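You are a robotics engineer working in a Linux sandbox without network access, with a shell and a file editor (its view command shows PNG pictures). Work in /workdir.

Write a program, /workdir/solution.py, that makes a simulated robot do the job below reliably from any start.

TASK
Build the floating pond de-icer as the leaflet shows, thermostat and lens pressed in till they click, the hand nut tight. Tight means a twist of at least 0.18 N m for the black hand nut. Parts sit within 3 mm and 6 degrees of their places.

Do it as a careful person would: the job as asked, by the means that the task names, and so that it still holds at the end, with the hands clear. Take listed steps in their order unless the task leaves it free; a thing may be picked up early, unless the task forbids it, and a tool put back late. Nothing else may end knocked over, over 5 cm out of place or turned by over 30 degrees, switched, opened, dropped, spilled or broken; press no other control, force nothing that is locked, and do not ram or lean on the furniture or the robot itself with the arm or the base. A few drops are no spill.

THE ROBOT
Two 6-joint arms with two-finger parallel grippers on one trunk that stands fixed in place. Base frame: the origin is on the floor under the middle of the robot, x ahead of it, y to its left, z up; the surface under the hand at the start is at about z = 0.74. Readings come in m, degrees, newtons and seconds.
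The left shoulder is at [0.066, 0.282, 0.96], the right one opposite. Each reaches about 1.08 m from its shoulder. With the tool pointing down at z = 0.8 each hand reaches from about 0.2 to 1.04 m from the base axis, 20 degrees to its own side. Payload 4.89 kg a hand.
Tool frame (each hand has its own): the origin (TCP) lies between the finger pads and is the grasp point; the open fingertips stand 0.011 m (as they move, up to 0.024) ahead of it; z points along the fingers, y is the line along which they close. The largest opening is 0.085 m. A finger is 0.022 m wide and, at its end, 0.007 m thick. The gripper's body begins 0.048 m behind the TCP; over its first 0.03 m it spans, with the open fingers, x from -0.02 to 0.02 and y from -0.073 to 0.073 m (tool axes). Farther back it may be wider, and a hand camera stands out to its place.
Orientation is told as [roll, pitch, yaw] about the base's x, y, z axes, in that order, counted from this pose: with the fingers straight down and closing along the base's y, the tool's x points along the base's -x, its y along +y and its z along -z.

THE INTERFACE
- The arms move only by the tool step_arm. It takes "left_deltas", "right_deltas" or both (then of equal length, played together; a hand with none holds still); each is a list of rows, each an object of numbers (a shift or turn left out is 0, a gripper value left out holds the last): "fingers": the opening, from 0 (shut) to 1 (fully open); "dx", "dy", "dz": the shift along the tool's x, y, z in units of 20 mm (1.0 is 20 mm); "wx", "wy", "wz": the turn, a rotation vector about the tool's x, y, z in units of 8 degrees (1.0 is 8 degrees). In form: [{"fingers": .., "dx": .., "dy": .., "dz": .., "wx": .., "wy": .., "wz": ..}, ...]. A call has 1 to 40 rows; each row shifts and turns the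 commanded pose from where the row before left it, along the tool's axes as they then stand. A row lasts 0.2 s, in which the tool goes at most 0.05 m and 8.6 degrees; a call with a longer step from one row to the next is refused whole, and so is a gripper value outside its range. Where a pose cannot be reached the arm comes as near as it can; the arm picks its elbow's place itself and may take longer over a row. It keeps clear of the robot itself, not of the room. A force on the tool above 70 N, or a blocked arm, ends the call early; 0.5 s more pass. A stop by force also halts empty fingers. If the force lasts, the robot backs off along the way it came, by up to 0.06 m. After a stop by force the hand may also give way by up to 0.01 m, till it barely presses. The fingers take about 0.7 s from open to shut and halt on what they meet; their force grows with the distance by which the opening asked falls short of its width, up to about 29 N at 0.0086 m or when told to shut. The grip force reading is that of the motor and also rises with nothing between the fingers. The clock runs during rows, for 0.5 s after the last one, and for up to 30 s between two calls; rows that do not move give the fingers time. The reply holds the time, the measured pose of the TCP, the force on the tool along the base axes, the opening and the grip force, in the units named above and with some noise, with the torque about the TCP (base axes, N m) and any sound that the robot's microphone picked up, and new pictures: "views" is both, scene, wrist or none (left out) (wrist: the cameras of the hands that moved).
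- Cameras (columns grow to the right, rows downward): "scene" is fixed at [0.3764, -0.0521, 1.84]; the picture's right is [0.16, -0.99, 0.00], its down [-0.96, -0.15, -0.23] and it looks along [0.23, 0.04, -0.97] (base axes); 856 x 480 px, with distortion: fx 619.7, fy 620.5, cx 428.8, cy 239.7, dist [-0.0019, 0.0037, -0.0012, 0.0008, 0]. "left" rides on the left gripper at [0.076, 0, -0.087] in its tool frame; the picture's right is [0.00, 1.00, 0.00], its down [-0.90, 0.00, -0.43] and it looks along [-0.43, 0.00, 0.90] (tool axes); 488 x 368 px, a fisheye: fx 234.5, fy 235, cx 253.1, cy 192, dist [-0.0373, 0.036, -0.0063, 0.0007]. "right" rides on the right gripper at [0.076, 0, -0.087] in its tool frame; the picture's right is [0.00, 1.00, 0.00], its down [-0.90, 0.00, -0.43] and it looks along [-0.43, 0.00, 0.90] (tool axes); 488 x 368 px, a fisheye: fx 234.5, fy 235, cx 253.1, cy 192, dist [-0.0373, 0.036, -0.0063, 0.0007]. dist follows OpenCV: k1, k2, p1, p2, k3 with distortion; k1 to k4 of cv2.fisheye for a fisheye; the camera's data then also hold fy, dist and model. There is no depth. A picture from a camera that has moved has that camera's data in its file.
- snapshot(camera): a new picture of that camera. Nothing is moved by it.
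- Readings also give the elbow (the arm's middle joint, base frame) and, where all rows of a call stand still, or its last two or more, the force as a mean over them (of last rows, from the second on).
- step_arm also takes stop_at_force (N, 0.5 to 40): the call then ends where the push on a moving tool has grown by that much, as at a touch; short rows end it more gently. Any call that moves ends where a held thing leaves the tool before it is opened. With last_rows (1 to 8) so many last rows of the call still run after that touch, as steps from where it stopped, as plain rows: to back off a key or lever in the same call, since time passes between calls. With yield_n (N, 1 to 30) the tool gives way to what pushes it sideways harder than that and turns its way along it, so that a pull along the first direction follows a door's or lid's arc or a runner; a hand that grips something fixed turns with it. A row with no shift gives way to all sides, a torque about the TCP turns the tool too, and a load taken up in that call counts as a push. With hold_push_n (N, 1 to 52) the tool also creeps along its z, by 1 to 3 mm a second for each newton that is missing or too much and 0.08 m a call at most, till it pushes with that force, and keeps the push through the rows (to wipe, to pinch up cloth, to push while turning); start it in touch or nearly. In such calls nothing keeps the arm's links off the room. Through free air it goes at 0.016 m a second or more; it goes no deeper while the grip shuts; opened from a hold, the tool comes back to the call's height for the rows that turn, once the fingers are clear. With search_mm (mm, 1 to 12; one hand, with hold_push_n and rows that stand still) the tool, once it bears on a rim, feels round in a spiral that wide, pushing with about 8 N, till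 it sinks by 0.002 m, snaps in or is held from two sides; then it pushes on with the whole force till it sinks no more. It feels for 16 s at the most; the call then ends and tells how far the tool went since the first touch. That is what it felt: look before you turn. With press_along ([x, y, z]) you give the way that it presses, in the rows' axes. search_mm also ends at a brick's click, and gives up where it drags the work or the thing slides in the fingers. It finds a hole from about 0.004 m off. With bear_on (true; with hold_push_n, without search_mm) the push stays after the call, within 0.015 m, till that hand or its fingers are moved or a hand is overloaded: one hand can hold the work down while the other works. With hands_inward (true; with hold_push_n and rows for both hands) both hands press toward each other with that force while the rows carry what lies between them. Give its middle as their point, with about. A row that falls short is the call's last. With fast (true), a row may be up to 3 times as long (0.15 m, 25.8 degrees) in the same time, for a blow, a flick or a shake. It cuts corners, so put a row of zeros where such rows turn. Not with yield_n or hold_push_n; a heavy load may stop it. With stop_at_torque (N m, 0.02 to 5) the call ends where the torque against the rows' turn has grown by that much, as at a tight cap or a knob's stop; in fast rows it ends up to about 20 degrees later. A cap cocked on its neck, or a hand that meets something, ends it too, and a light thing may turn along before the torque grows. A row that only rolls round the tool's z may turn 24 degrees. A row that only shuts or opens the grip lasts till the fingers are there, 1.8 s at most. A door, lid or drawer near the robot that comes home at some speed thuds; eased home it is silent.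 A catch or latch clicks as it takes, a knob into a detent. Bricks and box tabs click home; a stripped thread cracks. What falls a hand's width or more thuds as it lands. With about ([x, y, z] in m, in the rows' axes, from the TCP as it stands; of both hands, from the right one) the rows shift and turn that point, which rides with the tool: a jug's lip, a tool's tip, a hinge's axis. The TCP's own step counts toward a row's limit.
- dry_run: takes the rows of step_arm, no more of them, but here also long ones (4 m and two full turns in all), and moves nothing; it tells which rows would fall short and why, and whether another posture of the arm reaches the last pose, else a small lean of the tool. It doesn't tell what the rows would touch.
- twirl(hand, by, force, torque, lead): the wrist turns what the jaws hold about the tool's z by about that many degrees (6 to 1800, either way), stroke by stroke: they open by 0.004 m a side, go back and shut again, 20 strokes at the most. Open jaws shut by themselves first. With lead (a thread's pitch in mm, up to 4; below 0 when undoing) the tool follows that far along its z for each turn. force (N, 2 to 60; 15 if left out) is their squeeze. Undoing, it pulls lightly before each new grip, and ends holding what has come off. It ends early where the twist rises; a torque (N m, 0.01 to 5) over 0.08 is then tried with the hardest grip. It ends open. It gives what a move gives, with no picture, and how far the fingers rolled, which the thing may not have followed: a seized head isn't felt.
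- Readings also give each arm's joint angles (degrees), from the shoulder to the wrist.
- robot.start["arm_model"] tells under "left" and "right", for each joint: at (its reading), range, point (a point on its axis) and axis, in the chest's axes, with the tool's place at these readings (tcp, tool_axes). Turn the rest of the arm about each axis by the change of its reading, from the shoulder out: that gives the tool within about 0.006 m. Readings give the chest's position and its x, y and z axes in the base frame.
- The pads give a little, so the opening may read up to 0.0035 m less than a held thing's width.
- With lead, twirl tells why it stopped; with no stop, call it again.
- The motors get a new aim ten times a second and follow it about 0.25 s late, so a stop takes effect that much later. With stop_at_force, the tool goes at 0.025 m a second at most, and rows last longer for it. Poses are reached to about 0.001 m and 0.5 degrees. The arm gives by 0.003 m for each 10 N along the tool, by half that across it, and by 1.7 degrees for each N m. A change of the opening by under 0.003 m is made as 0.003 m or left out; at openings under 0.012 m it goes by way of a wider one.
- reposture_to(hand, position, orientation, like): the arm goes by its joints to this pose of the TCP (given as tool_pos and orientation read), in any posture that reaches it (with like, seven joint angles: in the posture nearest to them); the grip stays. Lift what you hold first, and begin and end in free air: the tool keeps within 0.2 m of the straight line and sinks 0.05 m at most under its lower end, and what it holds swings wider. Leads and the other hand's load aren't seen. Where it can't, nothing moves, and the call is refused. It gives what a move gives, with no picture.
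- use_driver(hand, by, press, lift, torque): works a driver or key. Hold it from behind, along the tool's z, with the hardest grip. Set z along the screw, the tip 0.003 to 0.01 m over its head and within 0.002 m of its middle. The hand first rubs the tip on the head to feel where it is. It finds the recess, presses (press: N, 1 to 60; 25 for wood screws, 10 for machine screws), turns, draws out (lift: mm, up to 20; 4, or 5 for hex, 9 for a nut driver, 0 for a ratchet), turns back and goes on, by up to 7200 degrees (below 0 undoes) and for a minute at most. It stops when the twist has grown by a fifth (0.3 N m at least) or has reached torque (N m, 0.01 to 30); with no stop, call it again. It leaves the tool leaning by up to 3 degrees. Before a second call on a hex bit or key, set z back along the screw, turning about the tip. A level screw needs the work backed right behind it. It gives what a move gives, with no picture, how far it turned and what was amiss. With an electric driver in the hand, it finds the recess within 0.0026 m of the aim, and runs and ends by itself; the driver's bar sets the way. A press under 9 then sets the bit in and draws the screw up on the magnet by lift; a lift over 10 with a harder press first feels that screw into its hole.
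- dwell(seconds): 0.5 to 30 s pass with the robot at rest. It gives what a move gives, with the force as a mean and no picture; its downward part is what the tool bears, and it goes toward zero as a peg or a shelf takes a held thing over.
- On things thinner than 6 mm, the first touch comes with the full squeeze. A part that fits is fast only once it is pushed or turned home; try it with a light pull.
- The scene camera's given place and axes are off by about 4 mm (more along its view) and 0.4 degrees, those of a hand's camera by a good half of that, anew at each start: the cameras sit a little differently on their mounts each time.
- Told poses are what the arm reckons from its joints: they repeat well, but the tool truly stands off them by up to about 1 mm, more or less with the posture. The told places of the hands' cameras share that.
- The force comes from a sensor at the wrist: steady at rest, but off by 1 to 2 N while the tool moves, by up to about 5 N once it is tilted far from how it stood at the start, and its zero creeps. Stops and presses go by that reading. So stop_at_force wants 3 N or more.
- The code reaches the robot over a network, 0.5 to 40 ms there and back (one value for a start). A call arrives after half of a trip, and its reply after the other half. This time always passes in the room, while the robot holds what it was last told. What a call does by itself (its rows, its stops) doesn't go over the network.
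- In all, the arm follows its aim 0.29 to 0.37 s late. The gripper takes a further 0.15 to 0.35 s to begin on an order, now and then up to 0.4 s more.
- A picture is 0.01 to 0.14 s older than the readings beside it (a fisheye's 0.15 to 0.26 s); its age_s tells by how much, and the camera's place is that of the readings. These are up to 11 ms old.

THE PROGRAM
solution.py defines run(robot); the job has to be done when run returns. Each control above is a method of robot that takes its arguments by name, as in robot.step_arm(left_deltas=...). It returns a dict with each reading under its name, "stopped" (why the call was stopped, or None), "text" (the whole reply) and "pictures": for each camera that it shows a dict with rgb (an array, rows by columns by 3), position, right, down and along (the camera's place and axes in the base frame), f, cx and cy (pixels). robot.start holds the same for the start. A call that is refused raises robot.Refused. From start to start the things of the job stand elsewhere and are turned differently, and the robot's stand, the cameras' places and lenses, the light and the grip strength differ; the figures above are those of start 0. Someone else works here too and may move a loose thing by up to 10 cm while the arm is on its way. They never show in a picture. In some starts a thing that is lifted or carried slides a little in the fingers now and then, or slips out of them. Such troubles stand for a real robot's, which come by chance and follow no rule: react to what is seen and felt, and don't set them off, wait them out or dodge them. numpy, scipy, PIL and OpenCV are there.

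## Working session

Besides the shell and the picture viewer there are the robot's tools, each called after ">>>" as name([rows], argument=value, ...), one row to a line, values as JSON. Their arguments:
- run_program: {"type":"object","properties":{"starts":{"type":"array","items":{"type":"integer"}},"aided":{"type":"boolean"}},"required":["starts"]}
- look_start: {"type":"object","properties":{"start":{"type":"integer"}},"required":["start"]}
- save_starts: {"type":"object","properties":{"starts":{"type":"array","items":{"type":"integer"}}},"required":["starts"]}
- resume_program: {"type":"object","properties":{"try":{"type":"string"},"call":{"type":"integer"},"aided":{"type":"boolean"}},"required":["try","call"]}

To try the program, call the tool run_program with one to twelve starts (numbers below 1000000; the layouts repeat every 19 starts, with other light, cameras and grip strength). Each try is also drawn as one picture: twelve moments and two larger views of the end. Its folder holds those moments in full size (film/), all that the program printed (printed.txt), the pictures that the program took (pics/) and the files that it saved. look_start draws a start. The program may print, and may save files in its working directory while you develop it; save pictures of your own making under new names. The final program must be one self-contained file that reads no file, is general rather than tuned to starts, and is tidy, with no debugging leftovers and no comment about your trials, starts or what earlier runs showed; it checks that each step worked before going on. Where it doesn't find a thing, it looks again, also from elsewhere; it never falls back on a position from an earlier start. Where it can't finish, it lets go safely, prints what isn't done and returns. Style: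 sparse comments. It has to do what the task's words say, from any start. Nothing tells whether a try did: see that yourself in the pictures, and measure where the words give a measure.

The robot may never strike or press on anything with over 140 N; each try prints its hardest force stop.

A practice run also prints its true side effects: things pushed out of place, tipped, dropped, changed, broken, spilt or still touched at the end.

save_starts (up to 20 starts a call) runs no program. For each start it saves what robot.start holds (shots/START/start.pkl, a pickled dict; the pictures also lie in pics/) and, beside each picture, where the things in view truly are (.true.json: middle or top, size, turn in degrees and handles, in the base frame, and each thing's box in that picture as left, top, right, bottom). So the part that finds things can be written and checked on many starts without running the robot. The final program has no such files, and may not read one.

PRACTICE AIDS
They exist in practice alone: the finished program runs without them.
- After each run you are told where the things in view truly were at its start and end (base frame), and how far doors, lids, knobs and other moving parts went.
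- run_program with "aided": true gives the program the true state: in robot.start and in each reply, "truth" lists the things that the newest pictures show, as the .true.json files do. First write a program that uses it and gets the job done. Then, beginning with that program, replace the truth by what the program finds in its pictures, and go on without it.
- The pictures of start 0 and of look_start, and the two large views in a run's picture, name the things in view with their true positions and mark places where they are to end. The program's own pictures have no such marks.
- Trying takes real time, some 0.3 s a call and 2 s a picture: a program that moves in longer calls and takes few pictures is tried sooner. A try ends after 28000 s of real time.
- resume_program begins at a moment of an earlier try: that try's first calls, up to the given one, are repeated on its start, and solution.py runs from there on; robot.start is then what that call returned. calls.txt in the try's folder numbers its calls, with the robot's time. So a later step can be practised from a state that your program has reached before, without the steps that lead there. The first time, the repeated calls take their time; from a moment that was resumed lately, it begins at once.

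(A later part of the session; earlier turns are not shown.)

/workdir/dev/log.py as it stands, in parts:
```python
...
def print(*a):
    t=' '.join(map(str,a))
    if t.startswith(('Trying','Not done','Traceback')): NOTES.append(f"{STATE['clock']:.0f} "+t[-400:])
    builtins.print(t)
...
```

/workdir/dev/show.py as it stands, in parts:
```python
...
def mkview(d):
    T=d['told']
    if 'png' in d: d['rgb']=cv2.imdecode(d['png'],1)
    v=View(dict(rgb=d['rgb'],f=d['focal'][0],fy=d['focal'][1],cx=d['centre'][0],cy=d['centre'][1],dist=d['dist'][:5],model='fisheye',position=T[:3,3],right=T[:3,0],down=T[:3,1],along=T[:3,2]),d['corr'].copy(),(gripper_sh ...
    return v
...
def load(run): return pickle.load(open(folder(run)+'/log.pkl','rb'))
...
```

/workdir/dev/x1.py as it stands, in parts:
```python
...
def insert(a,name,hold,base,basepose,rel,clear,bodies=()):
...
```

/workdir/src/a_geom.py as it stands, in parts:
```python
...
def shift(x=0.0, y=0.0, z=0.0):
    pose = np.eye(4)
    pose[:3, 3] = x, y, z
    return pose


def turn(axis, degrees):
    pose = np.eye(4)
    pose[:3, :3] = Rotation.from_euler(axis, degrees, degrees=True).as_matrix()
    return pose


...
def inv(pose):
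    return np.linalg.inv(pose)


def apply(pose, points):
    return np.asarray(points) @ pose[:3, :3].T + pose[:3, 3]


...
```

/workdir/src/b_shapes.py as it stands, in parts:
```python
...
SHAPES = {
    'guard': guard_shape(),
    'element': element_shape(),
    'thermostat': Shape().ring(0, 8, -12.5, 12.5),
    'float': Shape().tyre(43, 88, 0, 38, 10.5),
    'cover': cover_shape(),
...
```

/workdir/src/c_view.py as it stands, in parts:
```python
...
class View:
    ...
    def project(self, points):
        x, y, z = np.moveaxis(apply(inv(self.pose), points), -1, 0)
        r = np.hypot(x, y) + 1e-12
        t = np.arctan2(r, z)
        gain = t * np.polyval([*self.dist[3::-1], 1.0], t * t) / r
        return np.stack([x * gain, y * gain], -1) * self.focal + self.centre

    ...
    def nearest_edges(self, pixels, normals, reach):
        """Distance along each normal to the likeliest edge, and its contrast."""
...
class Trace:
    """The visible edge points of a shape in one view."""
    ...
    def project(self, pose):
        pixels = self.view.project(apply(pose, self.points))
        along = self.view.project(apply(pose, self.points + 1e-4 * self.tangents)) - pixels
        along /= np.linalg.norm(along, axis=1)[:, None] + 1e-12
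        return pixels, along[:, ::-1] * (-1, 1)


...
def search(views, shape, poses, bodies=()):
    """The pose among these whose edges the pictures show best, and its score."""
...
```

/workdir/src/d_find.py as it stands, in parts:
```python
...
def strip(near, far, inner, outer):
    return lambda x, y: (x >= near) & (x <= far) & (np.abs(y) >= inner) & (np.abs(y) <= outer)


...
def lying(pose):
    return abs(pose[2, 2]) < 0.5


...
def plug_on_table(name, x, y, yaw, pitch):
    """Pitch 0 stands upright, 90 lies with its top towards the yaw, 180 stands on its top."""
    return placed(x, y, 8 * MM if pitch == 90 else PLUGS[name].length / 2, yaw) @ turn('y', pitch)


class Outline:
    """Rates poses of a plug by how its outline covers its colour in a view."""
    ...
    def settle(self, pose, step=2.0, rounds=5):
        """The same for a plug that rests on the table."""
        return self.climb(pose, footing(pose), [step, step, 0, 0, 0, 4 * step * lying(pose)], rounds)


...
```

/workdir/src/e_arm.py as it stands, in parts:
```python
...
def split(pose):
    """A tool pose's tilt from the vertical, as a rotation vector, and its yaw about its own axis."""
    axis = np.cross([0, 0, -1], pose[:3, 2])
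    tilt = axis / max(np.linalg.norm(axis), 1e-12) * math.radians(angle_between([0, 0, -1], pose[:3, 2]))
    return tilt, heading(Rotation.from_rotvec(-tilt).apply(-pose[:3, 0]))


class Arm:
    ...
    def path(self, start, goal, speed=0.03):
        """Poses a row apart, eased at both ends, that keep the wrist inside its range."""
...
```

View /workdir/pics/a.png

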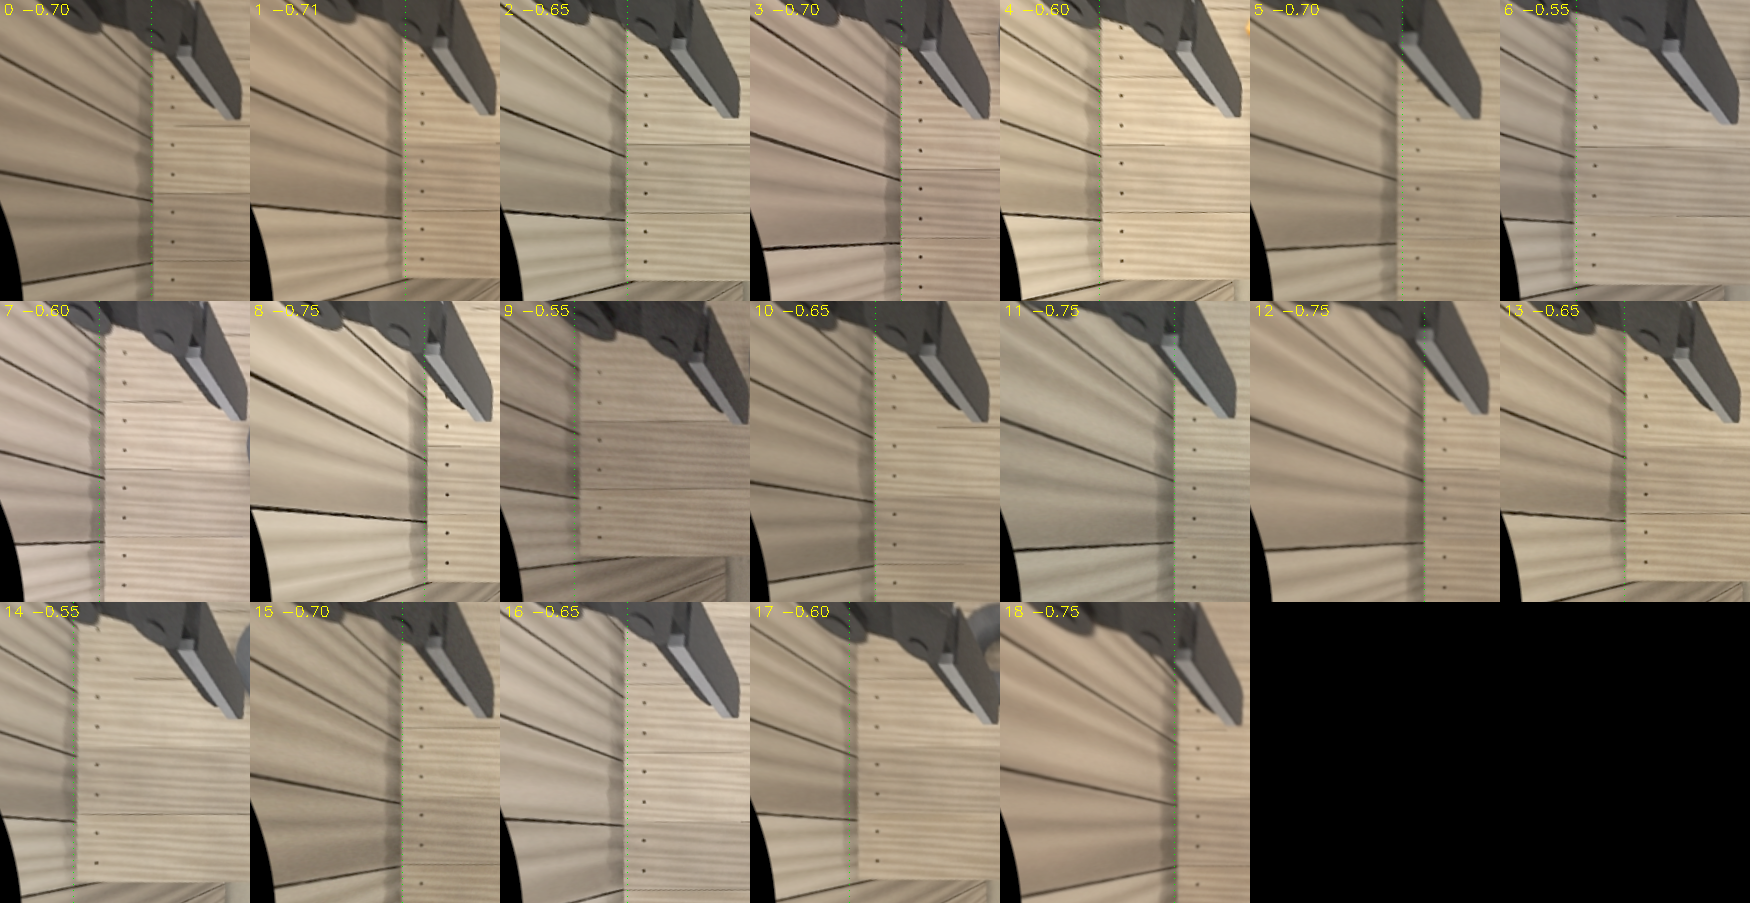

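```bash
cd /workdir; cat > dev/stats.py <<'E'
import sys,glob,re,numpy as np,collections,os
M=collections.defaultdict(list)
for r in sys.argv[1:]:
  for d in sorted(glob.glob(f'/workdir/runs/{int(r):03d}_*')):
    f=d+'/trace.txt' if os.path.exists(d+'/trace.txt') else d+'/printed.txt'
    part=''; tag=d.split('/')[-1].replace('_start',':').lstrip('0'); ctx=''
    for l in open(f):
        w=l.split()
        if len(w)>3 and w[1]=='mount': part=w[3]
        if len(w)>2 and w[1] in('mount','click','screw','tighten','set_out','settle_in','pick','find_work','put'): ctx=w[1]
        m=re.search(r'v(\d+) (fit|plug|study|hold) (\w+) (?:\[.*\] )?\(([-\d.]+),([-\d.]+),([-\d.]+)\) yaw ([-\d.]+) tilt ([\d.]+)(.*)',l)
        if m:
            v,k,n=m[1],m[2],m[3]; rest=m[9]; key=f'{k} {n}'+(' work' if k=='fit' and ctx=='find_work' else '')
            t=re.search(r'true \(([-\d]+),([-\d]+),([-\d]+)\) yaw ([-\d]+) tilt (\d+)',rest)
            for q in ('m','q','lead'):
                x=re.search(rf' {q} ([\d.]+)',rest)
                if x: M[key+' '+q+(' lying' if q=='lead' and float(m[8])==90 else '')].append((float(x[1]),f'{tag}/{v}'))
            if t: M[key+' err'].append((-np.hypot(float(m[4])-float(t[1]),float(m[5])-float(t[2])),f'{tag}/{v}'))
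            if t and k=='plug' and abs(float(m[8])-float(t[5]))>20: print('STATE',tag,l.strip())
            if t and k=='plug' and t[5]=='90' and min(abs((float(m[7])-float(t[4])+o+180)%360-180) for o in (0,90,-90))>100: print('DIR',tag,l.strip())
        m=re.search(r'(lowered|pushed) gap ([-\d.]+)',l)
        if m and float(m[2])<8.9: M[f'gap {part}'].append((-float(m[2]),tag))
for k in sorted(M):
    a=sorted(M[k]); x=np.array([v for v,_ in a]); s=-1 if k.endswith('err') or k.startswith('gap') else 1
    print(f'{k:28s} n={len(a):3d} med {s*np.median(x):6.2f} best {s*x[-1]:6.2f} worst',' '.join(f'{s*v:.2f}@{t}' for v,t in a[:4]))
E
python3 dev/stats.py 14; grep -h "snap" runs/014_*/printed.txt | cut -c1-120; grep -h "stop_at_torque" runs/014_*/printed.txt | cut -c1-150;  grep -h -B6 -A6 "Trying" runs/014_start4[07]/printed.txt | grep -v '^ *$'| cut -c1-150
```

```text
STATE 14:44 642.8   v64 plug lens (598.2,227.2,11.0) yaw 180.0 tilt 180.0 q 0.98 lead 1.6  | true (599,228,11) yaw -13 tilt 0
STATE 14:47 653.9   v66 plug lens (437.7,232.3,11.0) yaw 180.0 tilt 180.0 q 1.00 lead 0.3  | true (439,232,11) yaw -1 tilt 0
fit cover err                n= 24 med   0.71 best   0.20 worst 1.39@14:45/43 1.39@14:41/43 1.30@14:45/44 1.20@14:40/43
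fit cover m                  n= 24 med   0.82 best   0.92 worst 0.51@14:47/47 0.56@14:46/45 0.59@14:40/44 0.59@14:45/44
fit cover work err           n= 53 med   0.73 best   0.14 worst 1.66@14:45/52 1.66@14:45/51 1.58@14:43/70 1.56@14:45/67
fit cover work m             n= 53 med   0.71 best   0.87 worst 0.52@14:43/69 0.53@14:40/75 0.53@14:41/67 0.54@14:44/69
fit element err              n= 26 med   0.96 best   0.10 worst 78.82@14:47/17 1.36@14:47/20 1.36@14:47/21 1.30@14:40/17
fit element m                n= 26 med   0.81 best   0.95 worst 0.13@14:47/17 0.66@14:44/18 0.69@14:40/18 0.70@14:45/18
fit element work err         n= 32 med   0.92 best   0.28 worst 1.90@14:45/36 1.70@14:44/34 1.61@14:47/38 1.60@14:45/34
fit element work m           n= 32 med   0.73 best   0.85 worst 0.58@14:47/38 0.59@14:47/39 0.60@14:46/35 0.61@14:40/34
fit float err                n= 24 med   1.14 best   0.32 worst 3.40@14:44/40 2.59@14:41/39 2.55@14:47/42 2.31@14:42/39
fit float m                  n= 24 med   0.76 best   0.86 worst 0.48@14:43/40 0.54@14:41/39 0.54@14:45/39 0.58@14:44/40
fit guard err                n= 48 med   1.37 best   0.14 worst 4.11@14:44/4 4.10@14:46/11 3.97@14:44/5 3.52@14:46/12
fit guard m                  n= 48 med   0.67 best   0.76 worst 0.44@14:41/5 0.48@14:43/13 0.49@14:47/5 0.50@14:40/4
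fit guard work err           n= 32 med   0.81 best   0.14 worst 2.31@14:45/40 1.78@14:45/21 1.71@14:45/19 1.61@14:47/24
fit guard work m             n= 32 med   0.64 best   0.75 worst 0.55@14:47/23 0.55@14:47/24 0.56@14:46/21 0.57@14:40/40
fit nut err                  n= 27 med   0.85 best   0.00 worst 1.66@14:43/50 1.57@14:43/51 1.49@14:43/49 1.40@14:45/48
fit nut m                    n= 27 med   0.69 best   0.86 worst 0.49@14:47/53 0.52@14:40/50 0.53@14:46/51 0.55@14:47/52
gap cover                    n=  8 med   0.20 best  -0.40 worst 0.40@14:40 0.40@14:41 0.30@14:46 0.20@14:42
gap element                  n=  8 med  -0.00 best  -0.20 worst 0.30@14:42 0.30@14:44 0.10@14:47 -0.00@14:40
gap float                    n=  8 med   0.25 best  -0.20 worst 2.40@14:43 0.70@14:45 0.60@14:47 0.40@14:42
gap lens                     n=  7 med   1.50 best   1.30 worst 1.70@14:43 1.50@14:41 1.50@14:42 1.50@14:44
gap nut                      n=  8 med   7.50 best   6.00 worst 7.60@14:40 7.50@14:41 7.50@14:44 7.50@14:46
gap thermostat               n=  8 med   0.85 best   0.60 worst 1.10@14:43 1.10@14:47 1.00@14:40 0.90@14:41
hold cover err               n= 24 med   0.85 best   0.10 worst 1.36@14:45/46 1.34@14:46/48 1.26@14:47/50 1.25@14:47/49
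hold element err             n= 24 med   0.84 best   0.30 worst 1.62@14:45/21 1.42@14:47/24 1.39@14:46/19 1.12@14:41/19
hold float err               n= 16 med   2.44 best   0.45 worst 3.70@14:44/42 3.61@14:44/41 3.61@14:41/40 2.78@14:41/41
hold lens err                n= 14 med   1.06 best   0.54 worst 2.36@14:41/66 2.12@14:45/68 1.84@14:41/67 1.70@14:47/70
hold nut err                 n= 16 med   1.08 best   0.30 worst 2.12@14:43/52 1.96@14:43/53 1.58@14:45/52 1.42@14:41/52
hold thermostat err          n= 16 med   1.53 best   0.22 worst 2.32@14:43/36 2.22@14:45/35 2.09@14:45/34 2.08@14:46/35
plug lens err                n= 59 med   1.13 best   0.14 worst 2.64@14:45/60 2.50@14:43/57 2.46@14:45/56 2.39@14:43/65
plug lens lead               n= 14 med   1.40 best   4.80 worst 0.10@14:44/65 0.30@14:40/70 0.30@14:47/66 0.50@14:43/64
plug lens lead lying         n= 45 med   3.80 best   6.80 worst 0.60@14:42/55 2.00@14:42/59 2.30@14:44/56 2.40@14:44/60
plug lens q                  n= 59 med   0.98 best   1.00 worst 0.96@14:44/56 0.97@14:40/58 0.97@14:44/60 0.97@14:44/61
plug thermostat err          n= 48 med   0.74 best   0.14 worst 1.87@14:43/31 1.86@14:44/31 1.86@14:45/30 1.84@14:44/27
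plug thermostat lead         n= 16 med 306.70 best 325.70 worst 274.00@14:47/33 278.70@14:42/30 280.30@14:41/30 283.30@14:44/30
plug thermostat lead lying   n= 32 med 124.85 best 162.10 worst 109.10@14:41/27 109.70@14:43/28 112.90@14:47/30 115.90@14:42/23
plug thermostat q            n= 48 med   1.27 best   1.35 worst 0.94@14:42/30 0.95@14:47/33 0.96@14:40/30 0.96@14:41/30
study lens err               n= 44 med   1.08 best   0.10 worst 2.50@14:41/57 2.12@14:47/61 2.02@14:45/61 2.01@14:45/58
study thermostat err         n= 48 med   1.19 best   0.10 worst 2.47@14:46/28 2.45@14:44/25 2.28@14:46/33 2.15@14:44/33
  275.6    >> #127 right {'stop_at_force': 28} r16 ok ['heard: snap'] z 65.2 F [0.3, -1.1, 3.4] Tz 0.0 w 0.0
  771.3    >> #356 left {'stop_at_force': 28} r15 ok ['heard: snap'] z 119.4 F [-0.7, 1.5, 2.6] Tz 0.0 w 0.0
  268.3    >> #125 right {'stop_at_force': 18} r11 ok ['heard: snap'] z 65.0 F [0.2, -0.7, 3.4] Tz -0.01 w 0.0
  677.8    >> #310 left {'stop_at_force': 18} r11 ok ['heard: snap'] z 120.2 F [0.1, 0.5, 0.0] Tz -0.02 w 0.0
  273.7    >> #125 right {'stop_at_force': 18} r12 ok ['heard: snap'] z 64.5 F [1.4, 0.3, 2.1] Tz 0.0 w 0.0
  710.2    >> #321 left {'stop_at_force': 18} r10 ok ['heard: snap'] z 120.2 F [-0.5, 0.6, -1.1] Tz -0.02 w 0.0
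  289.2    >> #129 right {'stop_at_force': 18} r11 ok ['heard: snap'] z 64.9 F [0.8, -0.2, 2.7] Tz 0.03 w 0.0
  733.0    >> #319 left {'stop_at_force': 28} r16 ok ['heard: snap'] z 119.8 F [-0.9, 1.5, 2.7] Tz -0.02 w 0.0
  275.0    >> #126 left {'stop_at_force': 18} r12 ok ['heard: snap'] z 64.3 F [1.2, 0.8, 1.9] Tz 0.01 w 0.0
  692.6    >> #314 left {'stop_at_force': 18} r11 ok ['heard: snap'] z 119.5 F [-0.3, 0.5, 0.4] Tz -0.01 w 0.0
  274.1    >> #126 right {'stop_at_force': 18} r10 ok ['heard: snap'] z 64.6 F [0.6, 1.0, 1.2] Tz 0.01 w 0.0
  698.2    >> #314 left {'stop_at_force': 28} r14 ok ['heard: snap'] z 120.6 F [-1.0, 0.2, 2.3] Tz 0.02 w 0.0
  274.3    >> #127 right {'stop_at_force': 18} r10 ok ['heard: snap'] z 64.8 F [0.3, -0.6, 2.4] Tz 0.01 w 0.0
  284.5    >> #134 right {'stop_at_force': 18} r11 ok ['heard: snap'] z 65.1 F [0.5, -0.9, 2.5] Tz 0.01 w 0.0
  706.2    >> #323 left {'stop_at_force': 18} r11 ok ['heard: snap'] z 119.7 F [-0.5, 0.2, 0.3] Tz 0.01 w 0.0
  563.9    >> #265 right {'stop_at_torque': 0.1} r5 ok [] z 116.7 F [0.8, -0.5, -0.1] Tz -0.06 w 0.0336
  600.1    >> #278 right {'stop_at_torque': 0.28} r19 ok [] z 116.4 F [0.0, -0.9, 2.3] Tz -0.12 w 0.0316
  509.1    >> #234 right {'stop_at_torque': 0.1} r6 ok [] z 116.8 F [1.0, 0.4, 0.4] Tz -0.02 w 0.0336
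  545.4    >> #247 right {'stop_at_torque': 0.28} r18 ok [] z 116.5 F [-0.5, 0.2, 2.4] Tz -0.16 w 0.0316
  538.5    >> #243 right {'stop_at_torque': 0.1} r6 ok [] z 117.3 F [0.2, -1.0, 2.0] Tz -0.14 w 0.0315
  573.8    >> #256 right {'stop_at_torque': 0.28} r9 ok [] z 117.0 F [0.3, 0.6, 1.7] Tz -0.11 w 0.0336
  546.8    >> #238 right {'stop_at_torque': 0.1} r7 ok [] z 117.0 F [0.4, -0.3, 2.3] Tz 0.02 w 0.0336
  582.1    >> #251 right {'stop_at_torque': 0.28} r10 ok [] z 116.2 F [-0.2, 0.2, 1.8] Tz -0.18 w 0.034
  519.1    >> #236 right {'stop_at_torque': 0.1} r6 ok [] z 117.1 F [0.4, -0.1, 0.0] Tz -0.05 w 0.0334
  553.9    >> #249 right {'stop_at_torque': 0.28} r9 ok [] z 116.2 F [1.9, -0.2, -0.2] Tz -0.11 w 0.0338
  521.6    >> #235 right {'stop_at_torque': 0.1} r6 ok [] z 117.5 F [-0.3, 0.5, 1.1] Tz -0.03 w 0.0316
  557.0    >> #248 right {'stop_at_torque': 0.28} r10 ok [] z 115.9 F [0.0, 1.9, -0.4] Tz 0.07 w 0.0335
  529.2    >> #238 right {'stop_at_torque': 0.1} r5 ok [] z 116.0 F [0.7, -0.5, 1.5] Tz -0.04 w 0.0337
  565.1    >> #251 right {'stop_at_torque': 0.28} r15 ok [] z 116.8 F [-2.0, -0.6, 2.6] Tz -0.13 w 0.0316
  525.9    >> #243 right {'stop_at_torque': 0.1} r5 ok [] z 116.5 F [-0.6, -0.7, 2.1] Tz -0.09 w 0.0336
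  562.9    >> #256 right {'stop_at_torque': 0.28} r21 ok [] z 116.3 F [1.3, 0.7, 0.1] Tz -0.07 w 0.0315
  600.1    >> #278 right {'stop_at_torque': 0.28} r19 ok [] z 116.4 F [0.0, -0.9, 2.3] Tz -0.12 w 0.0316
  608.3 mount #282 lens
  618.2   v58 plug lens (855.2,37.4,8.0) yaw 8.0 tilt 90.0 q 0.97 lead 3.9  | true (855,37,8) yaw 7 tilt 90
  623.9   v59 plug lens (854.8,36.5,8.0) yaw 7.0 tilt 90.0 q 0.98 lead 4.5  | true (855,37,8) yaw 7 tilt 90
  623.9 relocate #287 left lens
  623.9 pick #287 left lens 
Trying again: the lens has moved.
  630.6 recover #289
  634.9 mount #291 lens
  640.0   v62 plug lens (895.9,112.7,8.0) yaw 93.3 tilt 90.0 q 0.98 lead 4.0  | true (895,113,8) yaw 2 tilt 90
  645.8   v63 plug lens (895.3,112.3,8.0) yaw 93.0 tilt 90.0 q 0.98 lead 4.4  | true (895,113,8) yaw 2 tilt 90
  645.8 relocate #297 left lens
  645.8 pick #297 left lens 
--
  757.5   v76 fit cover (557.8,3.4,68.7) yaw -0.1 tilt 0.0 m 0.58 moved 1.5  | true (558,3,77) yaw 0 tilt 0
  765.1    >> #354 left {'stop_at_force': 8} r17 ok [] z 120.7 F [0.0, 0.6, 2.1] Tz 0.01 w 0.0
  767.7    >> #355 left {'stop_at_force': 18} r11 ok [] z 120.7 F [-0.4, 0.7, 2.1] Tz 0.01 w 0.0
  771.3    >> #356 left {'stop_at_force': 28} r15 ok ['heard: snap'] z 119.4 F [-0.7, 1.5, 2.6] Tz 0.0 w 0.0
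  777.5 
631 Trying again: the lens has moved.
END cpu 17 calls 358 views 77
--
   85.5   v12 fit guard (562.1,-0.2,0.0) yaw -2.0 tilt 0.0 m 0.59 moved 1.9  | true (561,0,50) yaw -1 tilt 0
   85.5   corr [-1.   -1.09 -2.64 -0.21  0.09  0.1 ] (560.6,-0.6,0.0) yaw -1.0 tilt 0.0
   85.5 mount #42 element
   89.6   v16 fit element (758.2,-98.1,0.0) yaw 82.2 tilt 0.0 m 0.80 moved 1.2  | true (758,-97,34) yaw 82 tilt 0
   89.6 pick #44 right element 
   95.2   v17 fit element (757.5,-94.9,0.0) yaw 78.8 tilt 0.0 m 0.13 moved 3.2  | true (805,-32,34) yaw 80 tilt 0
Trying again: the element has moved.
   95.2 recover #46
   99.0 mount #48 element
  106.7   v19 fit element (804.8,-32.9,0.0) yaw 80.2 tilt 0.0 m 0.78 moved 1.0  | true (805,-32,34) yaw 80 tilt 0
  106.7 pick #52 right element 
  112.3   v20 fit element (804.6,-33.3,0.0) yaw 80.3 tilt 0.0 m 0.80 moved 0.4  | true (805,-32,34) yaw 80 tilt 0
  116.5   v21 fit element (804.6,-33.3,0.0) yaw 80.4 tilt 0.0 m 0.70 moved 0.1  | true (805,-32,34) yaw 80 tilt 0
--
  692.9 find_work #317 left cover 0.16
  696.1   v72 fit cover (559.0,-0.2,68.7) yaw -0.4 tilt 0.0 m 0.59 moved 1.3  | true (560,0,77) yaw 0 tilt 0
  703.5    >> #322 left {'stop_at_force': 8} r16 ok [] z 121.0 F [-0.2, 0.5, 0.4] Tz 0.01 w 0.0
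  706.2    >> #323 left {'stop_at_force': 18} r11 ok ['heard: snap'] z 119.7 F [-0.5, 0.2, 0.3] Tz 0.01 w 0.0
  712.2 
95 Trying again: the element has moved.
END cpu 17 calls 325 views 73
```

```bash
cd /workdir; cat > /tmp/t.py <<'E'
import sys,time; sys.path.insert(0,'/workdir/dev')
from show import *
for s in range(40,48):
    L=load(f'14:{s}'); out=[]; ld=[]
    for i,l in enumerate(L):
        d=l[1]; it=[p for n,p in l[2] if n=='float']; t=d['truth'].get('float')
        if it and t:
            T=d['riders'][0]; e=T[:3,:3].T@np.r_[it[-1][:2,3]-t['centre'][:2],0]
            out.append(f"{e[0]*1000:.1f},{e[1]*1000:.1f}"+(f" true hold {np.round(apply(inv(T),t['centre'])*1000,1)}" if d['load'] else ''))
        it=[p for n,p in l[2] if n=='lens']
        if it and not lying(it[-1]) and d['truth']['lens']['tilt']<5 and not d['load']:
            v=mkview(d); p=plug_on_table('lens',*it[-1][:2,3],0,0); o=Outline(v,'lens',p)
            ld.append(round(o.settle(p,1)[1]-o.settle(p@turn('y',180),1)[1],1))
    print(s,' | '.join(out),'  lens',ld)
E
python3 /tmp/t.py; python3 dev/ov.py 530 14:44/39,40,41/float 14:41/38,39,40/float
```

```text
40 0.1,0.5 | 0.0,-0.5 | -0.3,-0.8 | -0.6,-2.6 true hold [  0.6 -64.6  14.7] | -0.4,-1.0 true hold [  0.8 -65.3  14.7]   lens [0.3, 3.2, 2.5, 5.3]
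41 -0.6,-0.2 | -0.7,-1.0 | -1.2,-2.3 | -1.2,-3.4 true hold [  1.8 -64.6  16. ] | -1.4,-2.4 true hold [  2.  -65.4  16.3]   lens [0.8, 4.1, 3.2, 4.9]
42 -0.4,-0.3 | -0.8,-0.8 | -0.7,-2.2 | -1.3,-2.1 true hold [  1.8 -65.9  14.8] | -1.2,-2.1 true hold [  1.8 -65.8  15. ]   lens [1.0, 4.8, 3.9, 6.0]
43 0.1,0.3 | -0.3,-0.7 | -0.4,-1.4 | -0.6,-1.1 true hold [  0.8 -65.5  15.5] | 0.1,-1.5 true hold [ -0.  -64.8  15.9]   lens [0.4, 3.0, 3.0, 3.7]
44 0.6,-1.5 | -0.2,-2.0 | 0.0,-3.4 | -1.0,-3.5 true hold [  0.4 -64.9  14.6] | -0.1,-3.7 true hold [ -0.5 -64.5  15.2]   lens [-1.2, 0.0, 1.5, 4.5]
45 1.1,1.4 | 0.7,0.9 | 0.5,-0.3 | 0.4,-0.2 true hold [ -0.2 -66.3  15.2] | 0.9,-0.3 true hold [ -0.2 -65.9  15. ]   lens [0.7, 3.4, 2.8, 4.5]
46 0.1,-1.0 | -0.8,-1.2 | -0.9,-1.0 | -0.6,-2.1 true hold [  0.1 -65.3  15.8] | -1.5,-2.2 true hold [  0.6 -65.8  16. ]   lens []
47 0.3,-0.1 | -0.0,-1.1 | -0.6,-2.5 | 0.3,-2.0 true hold [  0.4 -65.2  15.5] | -0.2,-2.5 true hold [ -0.1 -65.6  15. ]   lens [-0.2, 3.2, 2.5, 3.9]
```

View /workdir/pics/a.png

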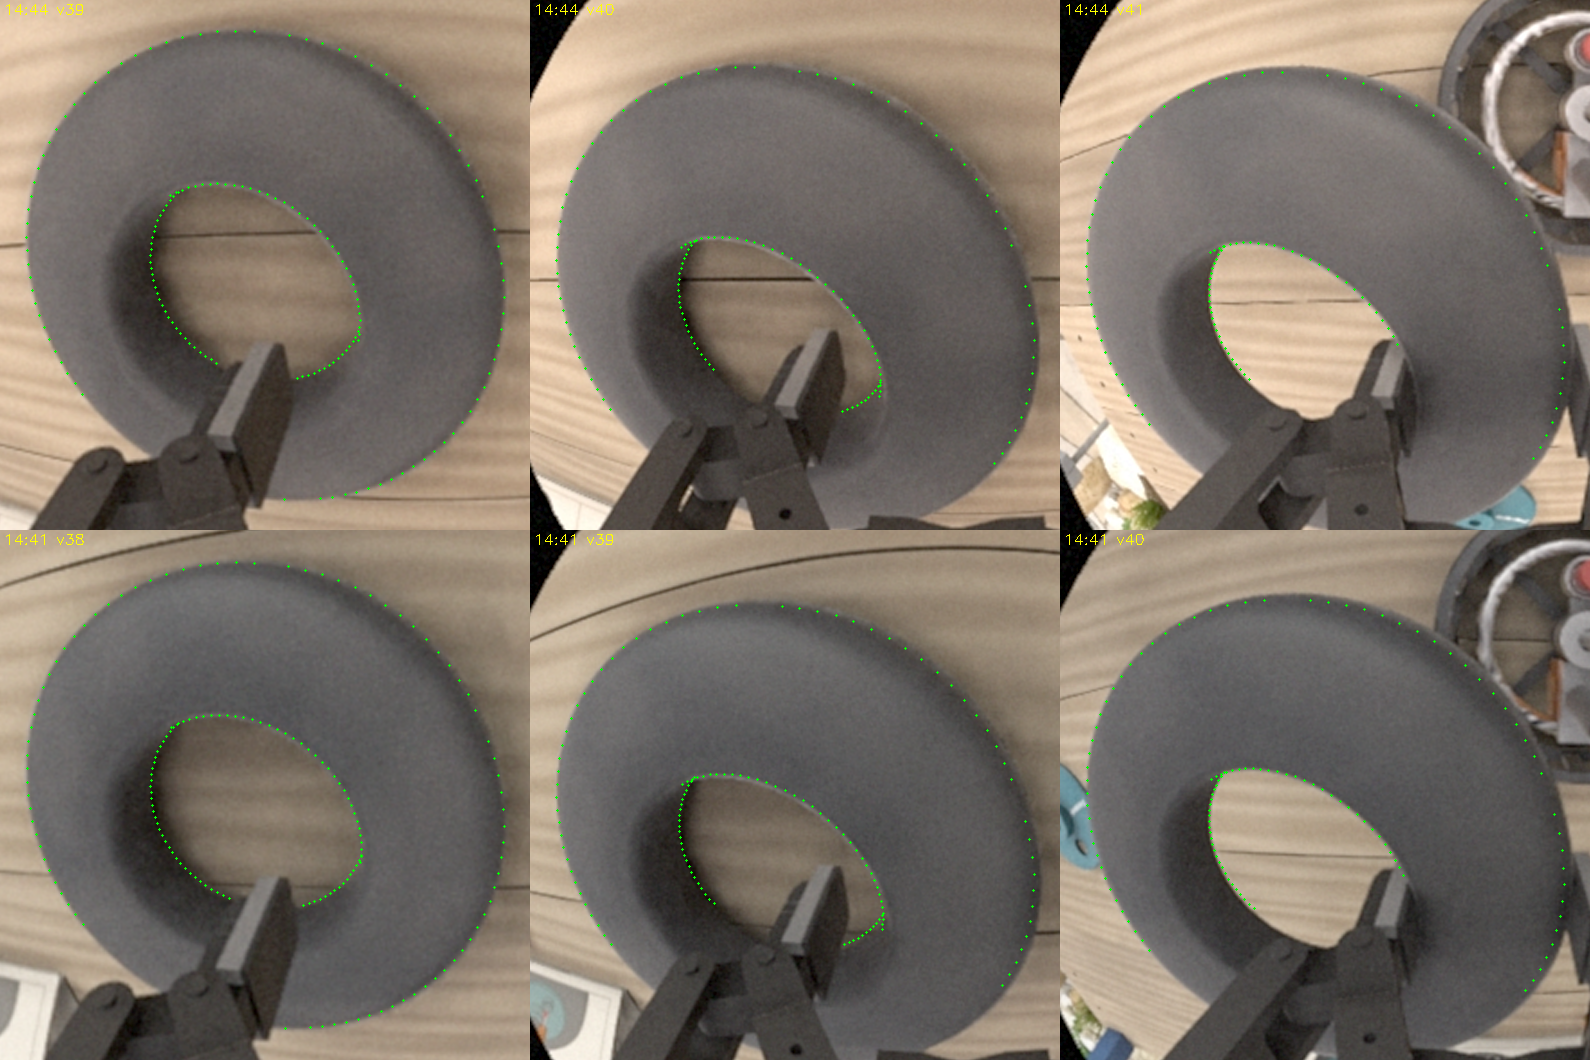

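```bash
cd /workdir; grep -h corr runs/01[34]_*/printed.txt | cut -c1-60; cat > /tmp/t.py <<'E'
import sys,time; sys.path.insert(0,'/workdir/dev')
from show import *
S=SHAPES['float']; A=[]
for s in range(40,48):
  for l in load(f'14:{s}'):
    it=[p for n,p in l[2] if n=='float']; t=l[1]['truth'].get('float')
    if not(it and t): continue
    v=mkview(l[1]); p=shift(*t['centre'][:2],it[-1][2,3])
    t=Trace(v,S,p,[]); px,nm=t.project(p); off,con=v.nearest_edges(px,nm,6)
    P=t.points; r=np.hypot(P[:,0],P[:,1]); c=np.c_[P[:,:2]/r[:,None]*np.clip(r,.0535,.0775)[:,None],np.clip(P[:,2],.0105,.0275)]
    n=(P-c); n/=np.linalg.norm(n,axis=1)[:,None]
    g=((v.project(apply(p,P+n*1e-4))-px)*nm).sum(1)/.1
    a=np.degrees(np.arctan2(n[:,2],(n[:,:2]*P[:,:2]).sum(1)/r))
    for ai,o,cc,gg in zip(a,off,con,g):
        if cc>.8: A.append((ai%360,o/gg,cc,s))
A=np.array(A)
for lo in range(0,360,10):
    s=A[(A[:,0]>=lo)&(A[:,0]<lo+10)]
    if len(s)>8: print(lo+5,len(s),np.percentile(s[:,1],[25,50,75]).round(1),[round(float(np.median(s[s[:,3]==k,1])),1) for k in range(40,48) if (s[:,3]==k).any()])
E
python3 /tmp/t.py
```

```text
   36.7   corr [ 1.51 -0.03 -1.79 -0.17 -0.04 -0.06] (576.1,
  126.8   corr [-0.79 -0.45 -0.76 -0.63  0.19  0.3 ] (534.4,
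   37.4   corr [-2.15  2.07 -5.78  0.02  0.08  0.18] (831.5,
   89.4   corr [ 2.21 -0.55 -4.14 -0.6   0.32  0.18] (559.3,
   36.7   corr [-0.71  1.1  -6.36 -0.23  0.05  0.23] (696.3,
   83.7   corr [ 0.01  2.2   0.76 -0.17  0.02  0.24] (560.0,
   36.9   corr [-0.59  0.64 -5.14 -0.36 -0.03  0.28] (743.5,
   87.1   corr [ 3.45  0.1  -2.3  -0.28 -0.08 -0.09] (560.1,
   38.8   corr [-0.42  2.04 -2.53 -0.44  0.06  0.04] (774.2,
   91.4   corr [-0.04  1.46 -2.07 -0.56  0.42 -0.07] (499.7,
   42.5   corr [ 0.47 -1.04 -0.59 -0.25  0.12 -0.09] (698.6,
   91.6   corr [-1.05 -1.2  -4.5  -0.57  0.28 -0.15] (559.3,
   37.9   corr [-0.12  2.08 -3.21 -0.2   0.45 -0.07] (827.3,
   89.3   corr [ 2.41  1.26 -1.1  -0.19  0.11 -0.37] (500.5,
   37.8   corr [-0.14  0.33  1.97 -0.28 -0.33  0.53] (749.4,
   89.1   corr [-1.02 -0.22 -2.89 -0.41  0.03 -0.15] (461.5,
   37.1   corr [-0.26  0.39 -2.79 -0.08 -0.16  0.27] (687.7,
   87.7   corr [ 0.19 -1.77 -6.03 -0.16  0.53 -0.31] (561.1,
   36.3   corr [-0.78  2.3  -4.54 -0.03  0.11  0.15] (818.9,
   85.5   corr [-1.   -1.09 -2.64 -0.21  0.09  0.1 ] (560.6,
5 314 [-0.6 -0.1  0.4] [0.2, -0.6, -0.5, 0.1, -0.2, 1.2, -0.6, 0.3]
15 543 [-0.5 -0.   0.4] [0.1, -0.4, -0.5, 0.0, 0.3, 0.9, -0.4, 0.4]
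25 510 [-0.2  0.2  0.6] [0.4, 0.3, 0.2, 0.0, 0.2, 0.5, -0.0, 0.3]
35 428 [-0.2  0.1  0.5] [0.2, 0.4, 0.4, -0.1, -0.1, -0.2, -0.1, 0.1]
45 248 [0.2 0.5 0.9] [0.2, 0.7, 0.6, 0.5, 1.5, -0.1, 0.3, 1.1]
55 267 [0.3 0.9 1.4] [0.3, 1.2, 1.1, -0.2, 1.7, 0.1, 0.6, 1.5]
65 135 [0.2 0.7 1.5] [0.4, 1.6, 1.4, -0.8, 1.6, 0.2, 0.6, 1.4]
145 150 [0.9 1.5 2.1] [1.1, 2.1, 2.0, 1.2, 2.3, 0.0, 2.2, 1.8]
155 454 [0.9 1.5 2. ] [1.2, 2.1, 1.7, 0.8, 2.0, -0.0, 1.8, 1.4]
165 282 [0.4 1.  1.4] [0.6, 1.3, 1.0, 0.7, 1.6, -0.5, 1.1, 1.0]
175 242 [-0.7  0.   0.8] [-0.3, 0.6, -0.0, -0.0, 0.0, -0.6, 0.1, -0.1]
185 331 [-0.9 -0.5  0. ] [-0.7, -0.1, -0.4, -0.5, -1.0, -1.0, -0.3, -0.7]
195 295 [-1.1 -0.6 -0.2] [-0.5, -0.7, -0.4, -0.6, -1.7, -0.1, -0.6, -1.1]
205 236 [-0.9 -0.5 -0.2] [-0.4, -0.9, -0.7, -0.5, -1.0, -0.3, -0.8, -0.3]
215 221 [-1.6 -0.9 -0.2] [-0.5, -1.5, -1.3, -0.9, -1.5, -0.3, -1.2, -1.3]
225 346 [-2.5 -1.6 -0.7] [-1.2, -2.6, -2.3, -1.2, -3.0, -0.6, -1.8, -2.4]
235 12 [-1.2 -0.5  1.9] [-0.9, 2.0, -1.1]
355 473 [-0.8 -0.2  0.5] [0.4, -0.5, -0.3, 0.0, -0.5, 1.9, -0.7, -0.0]
```

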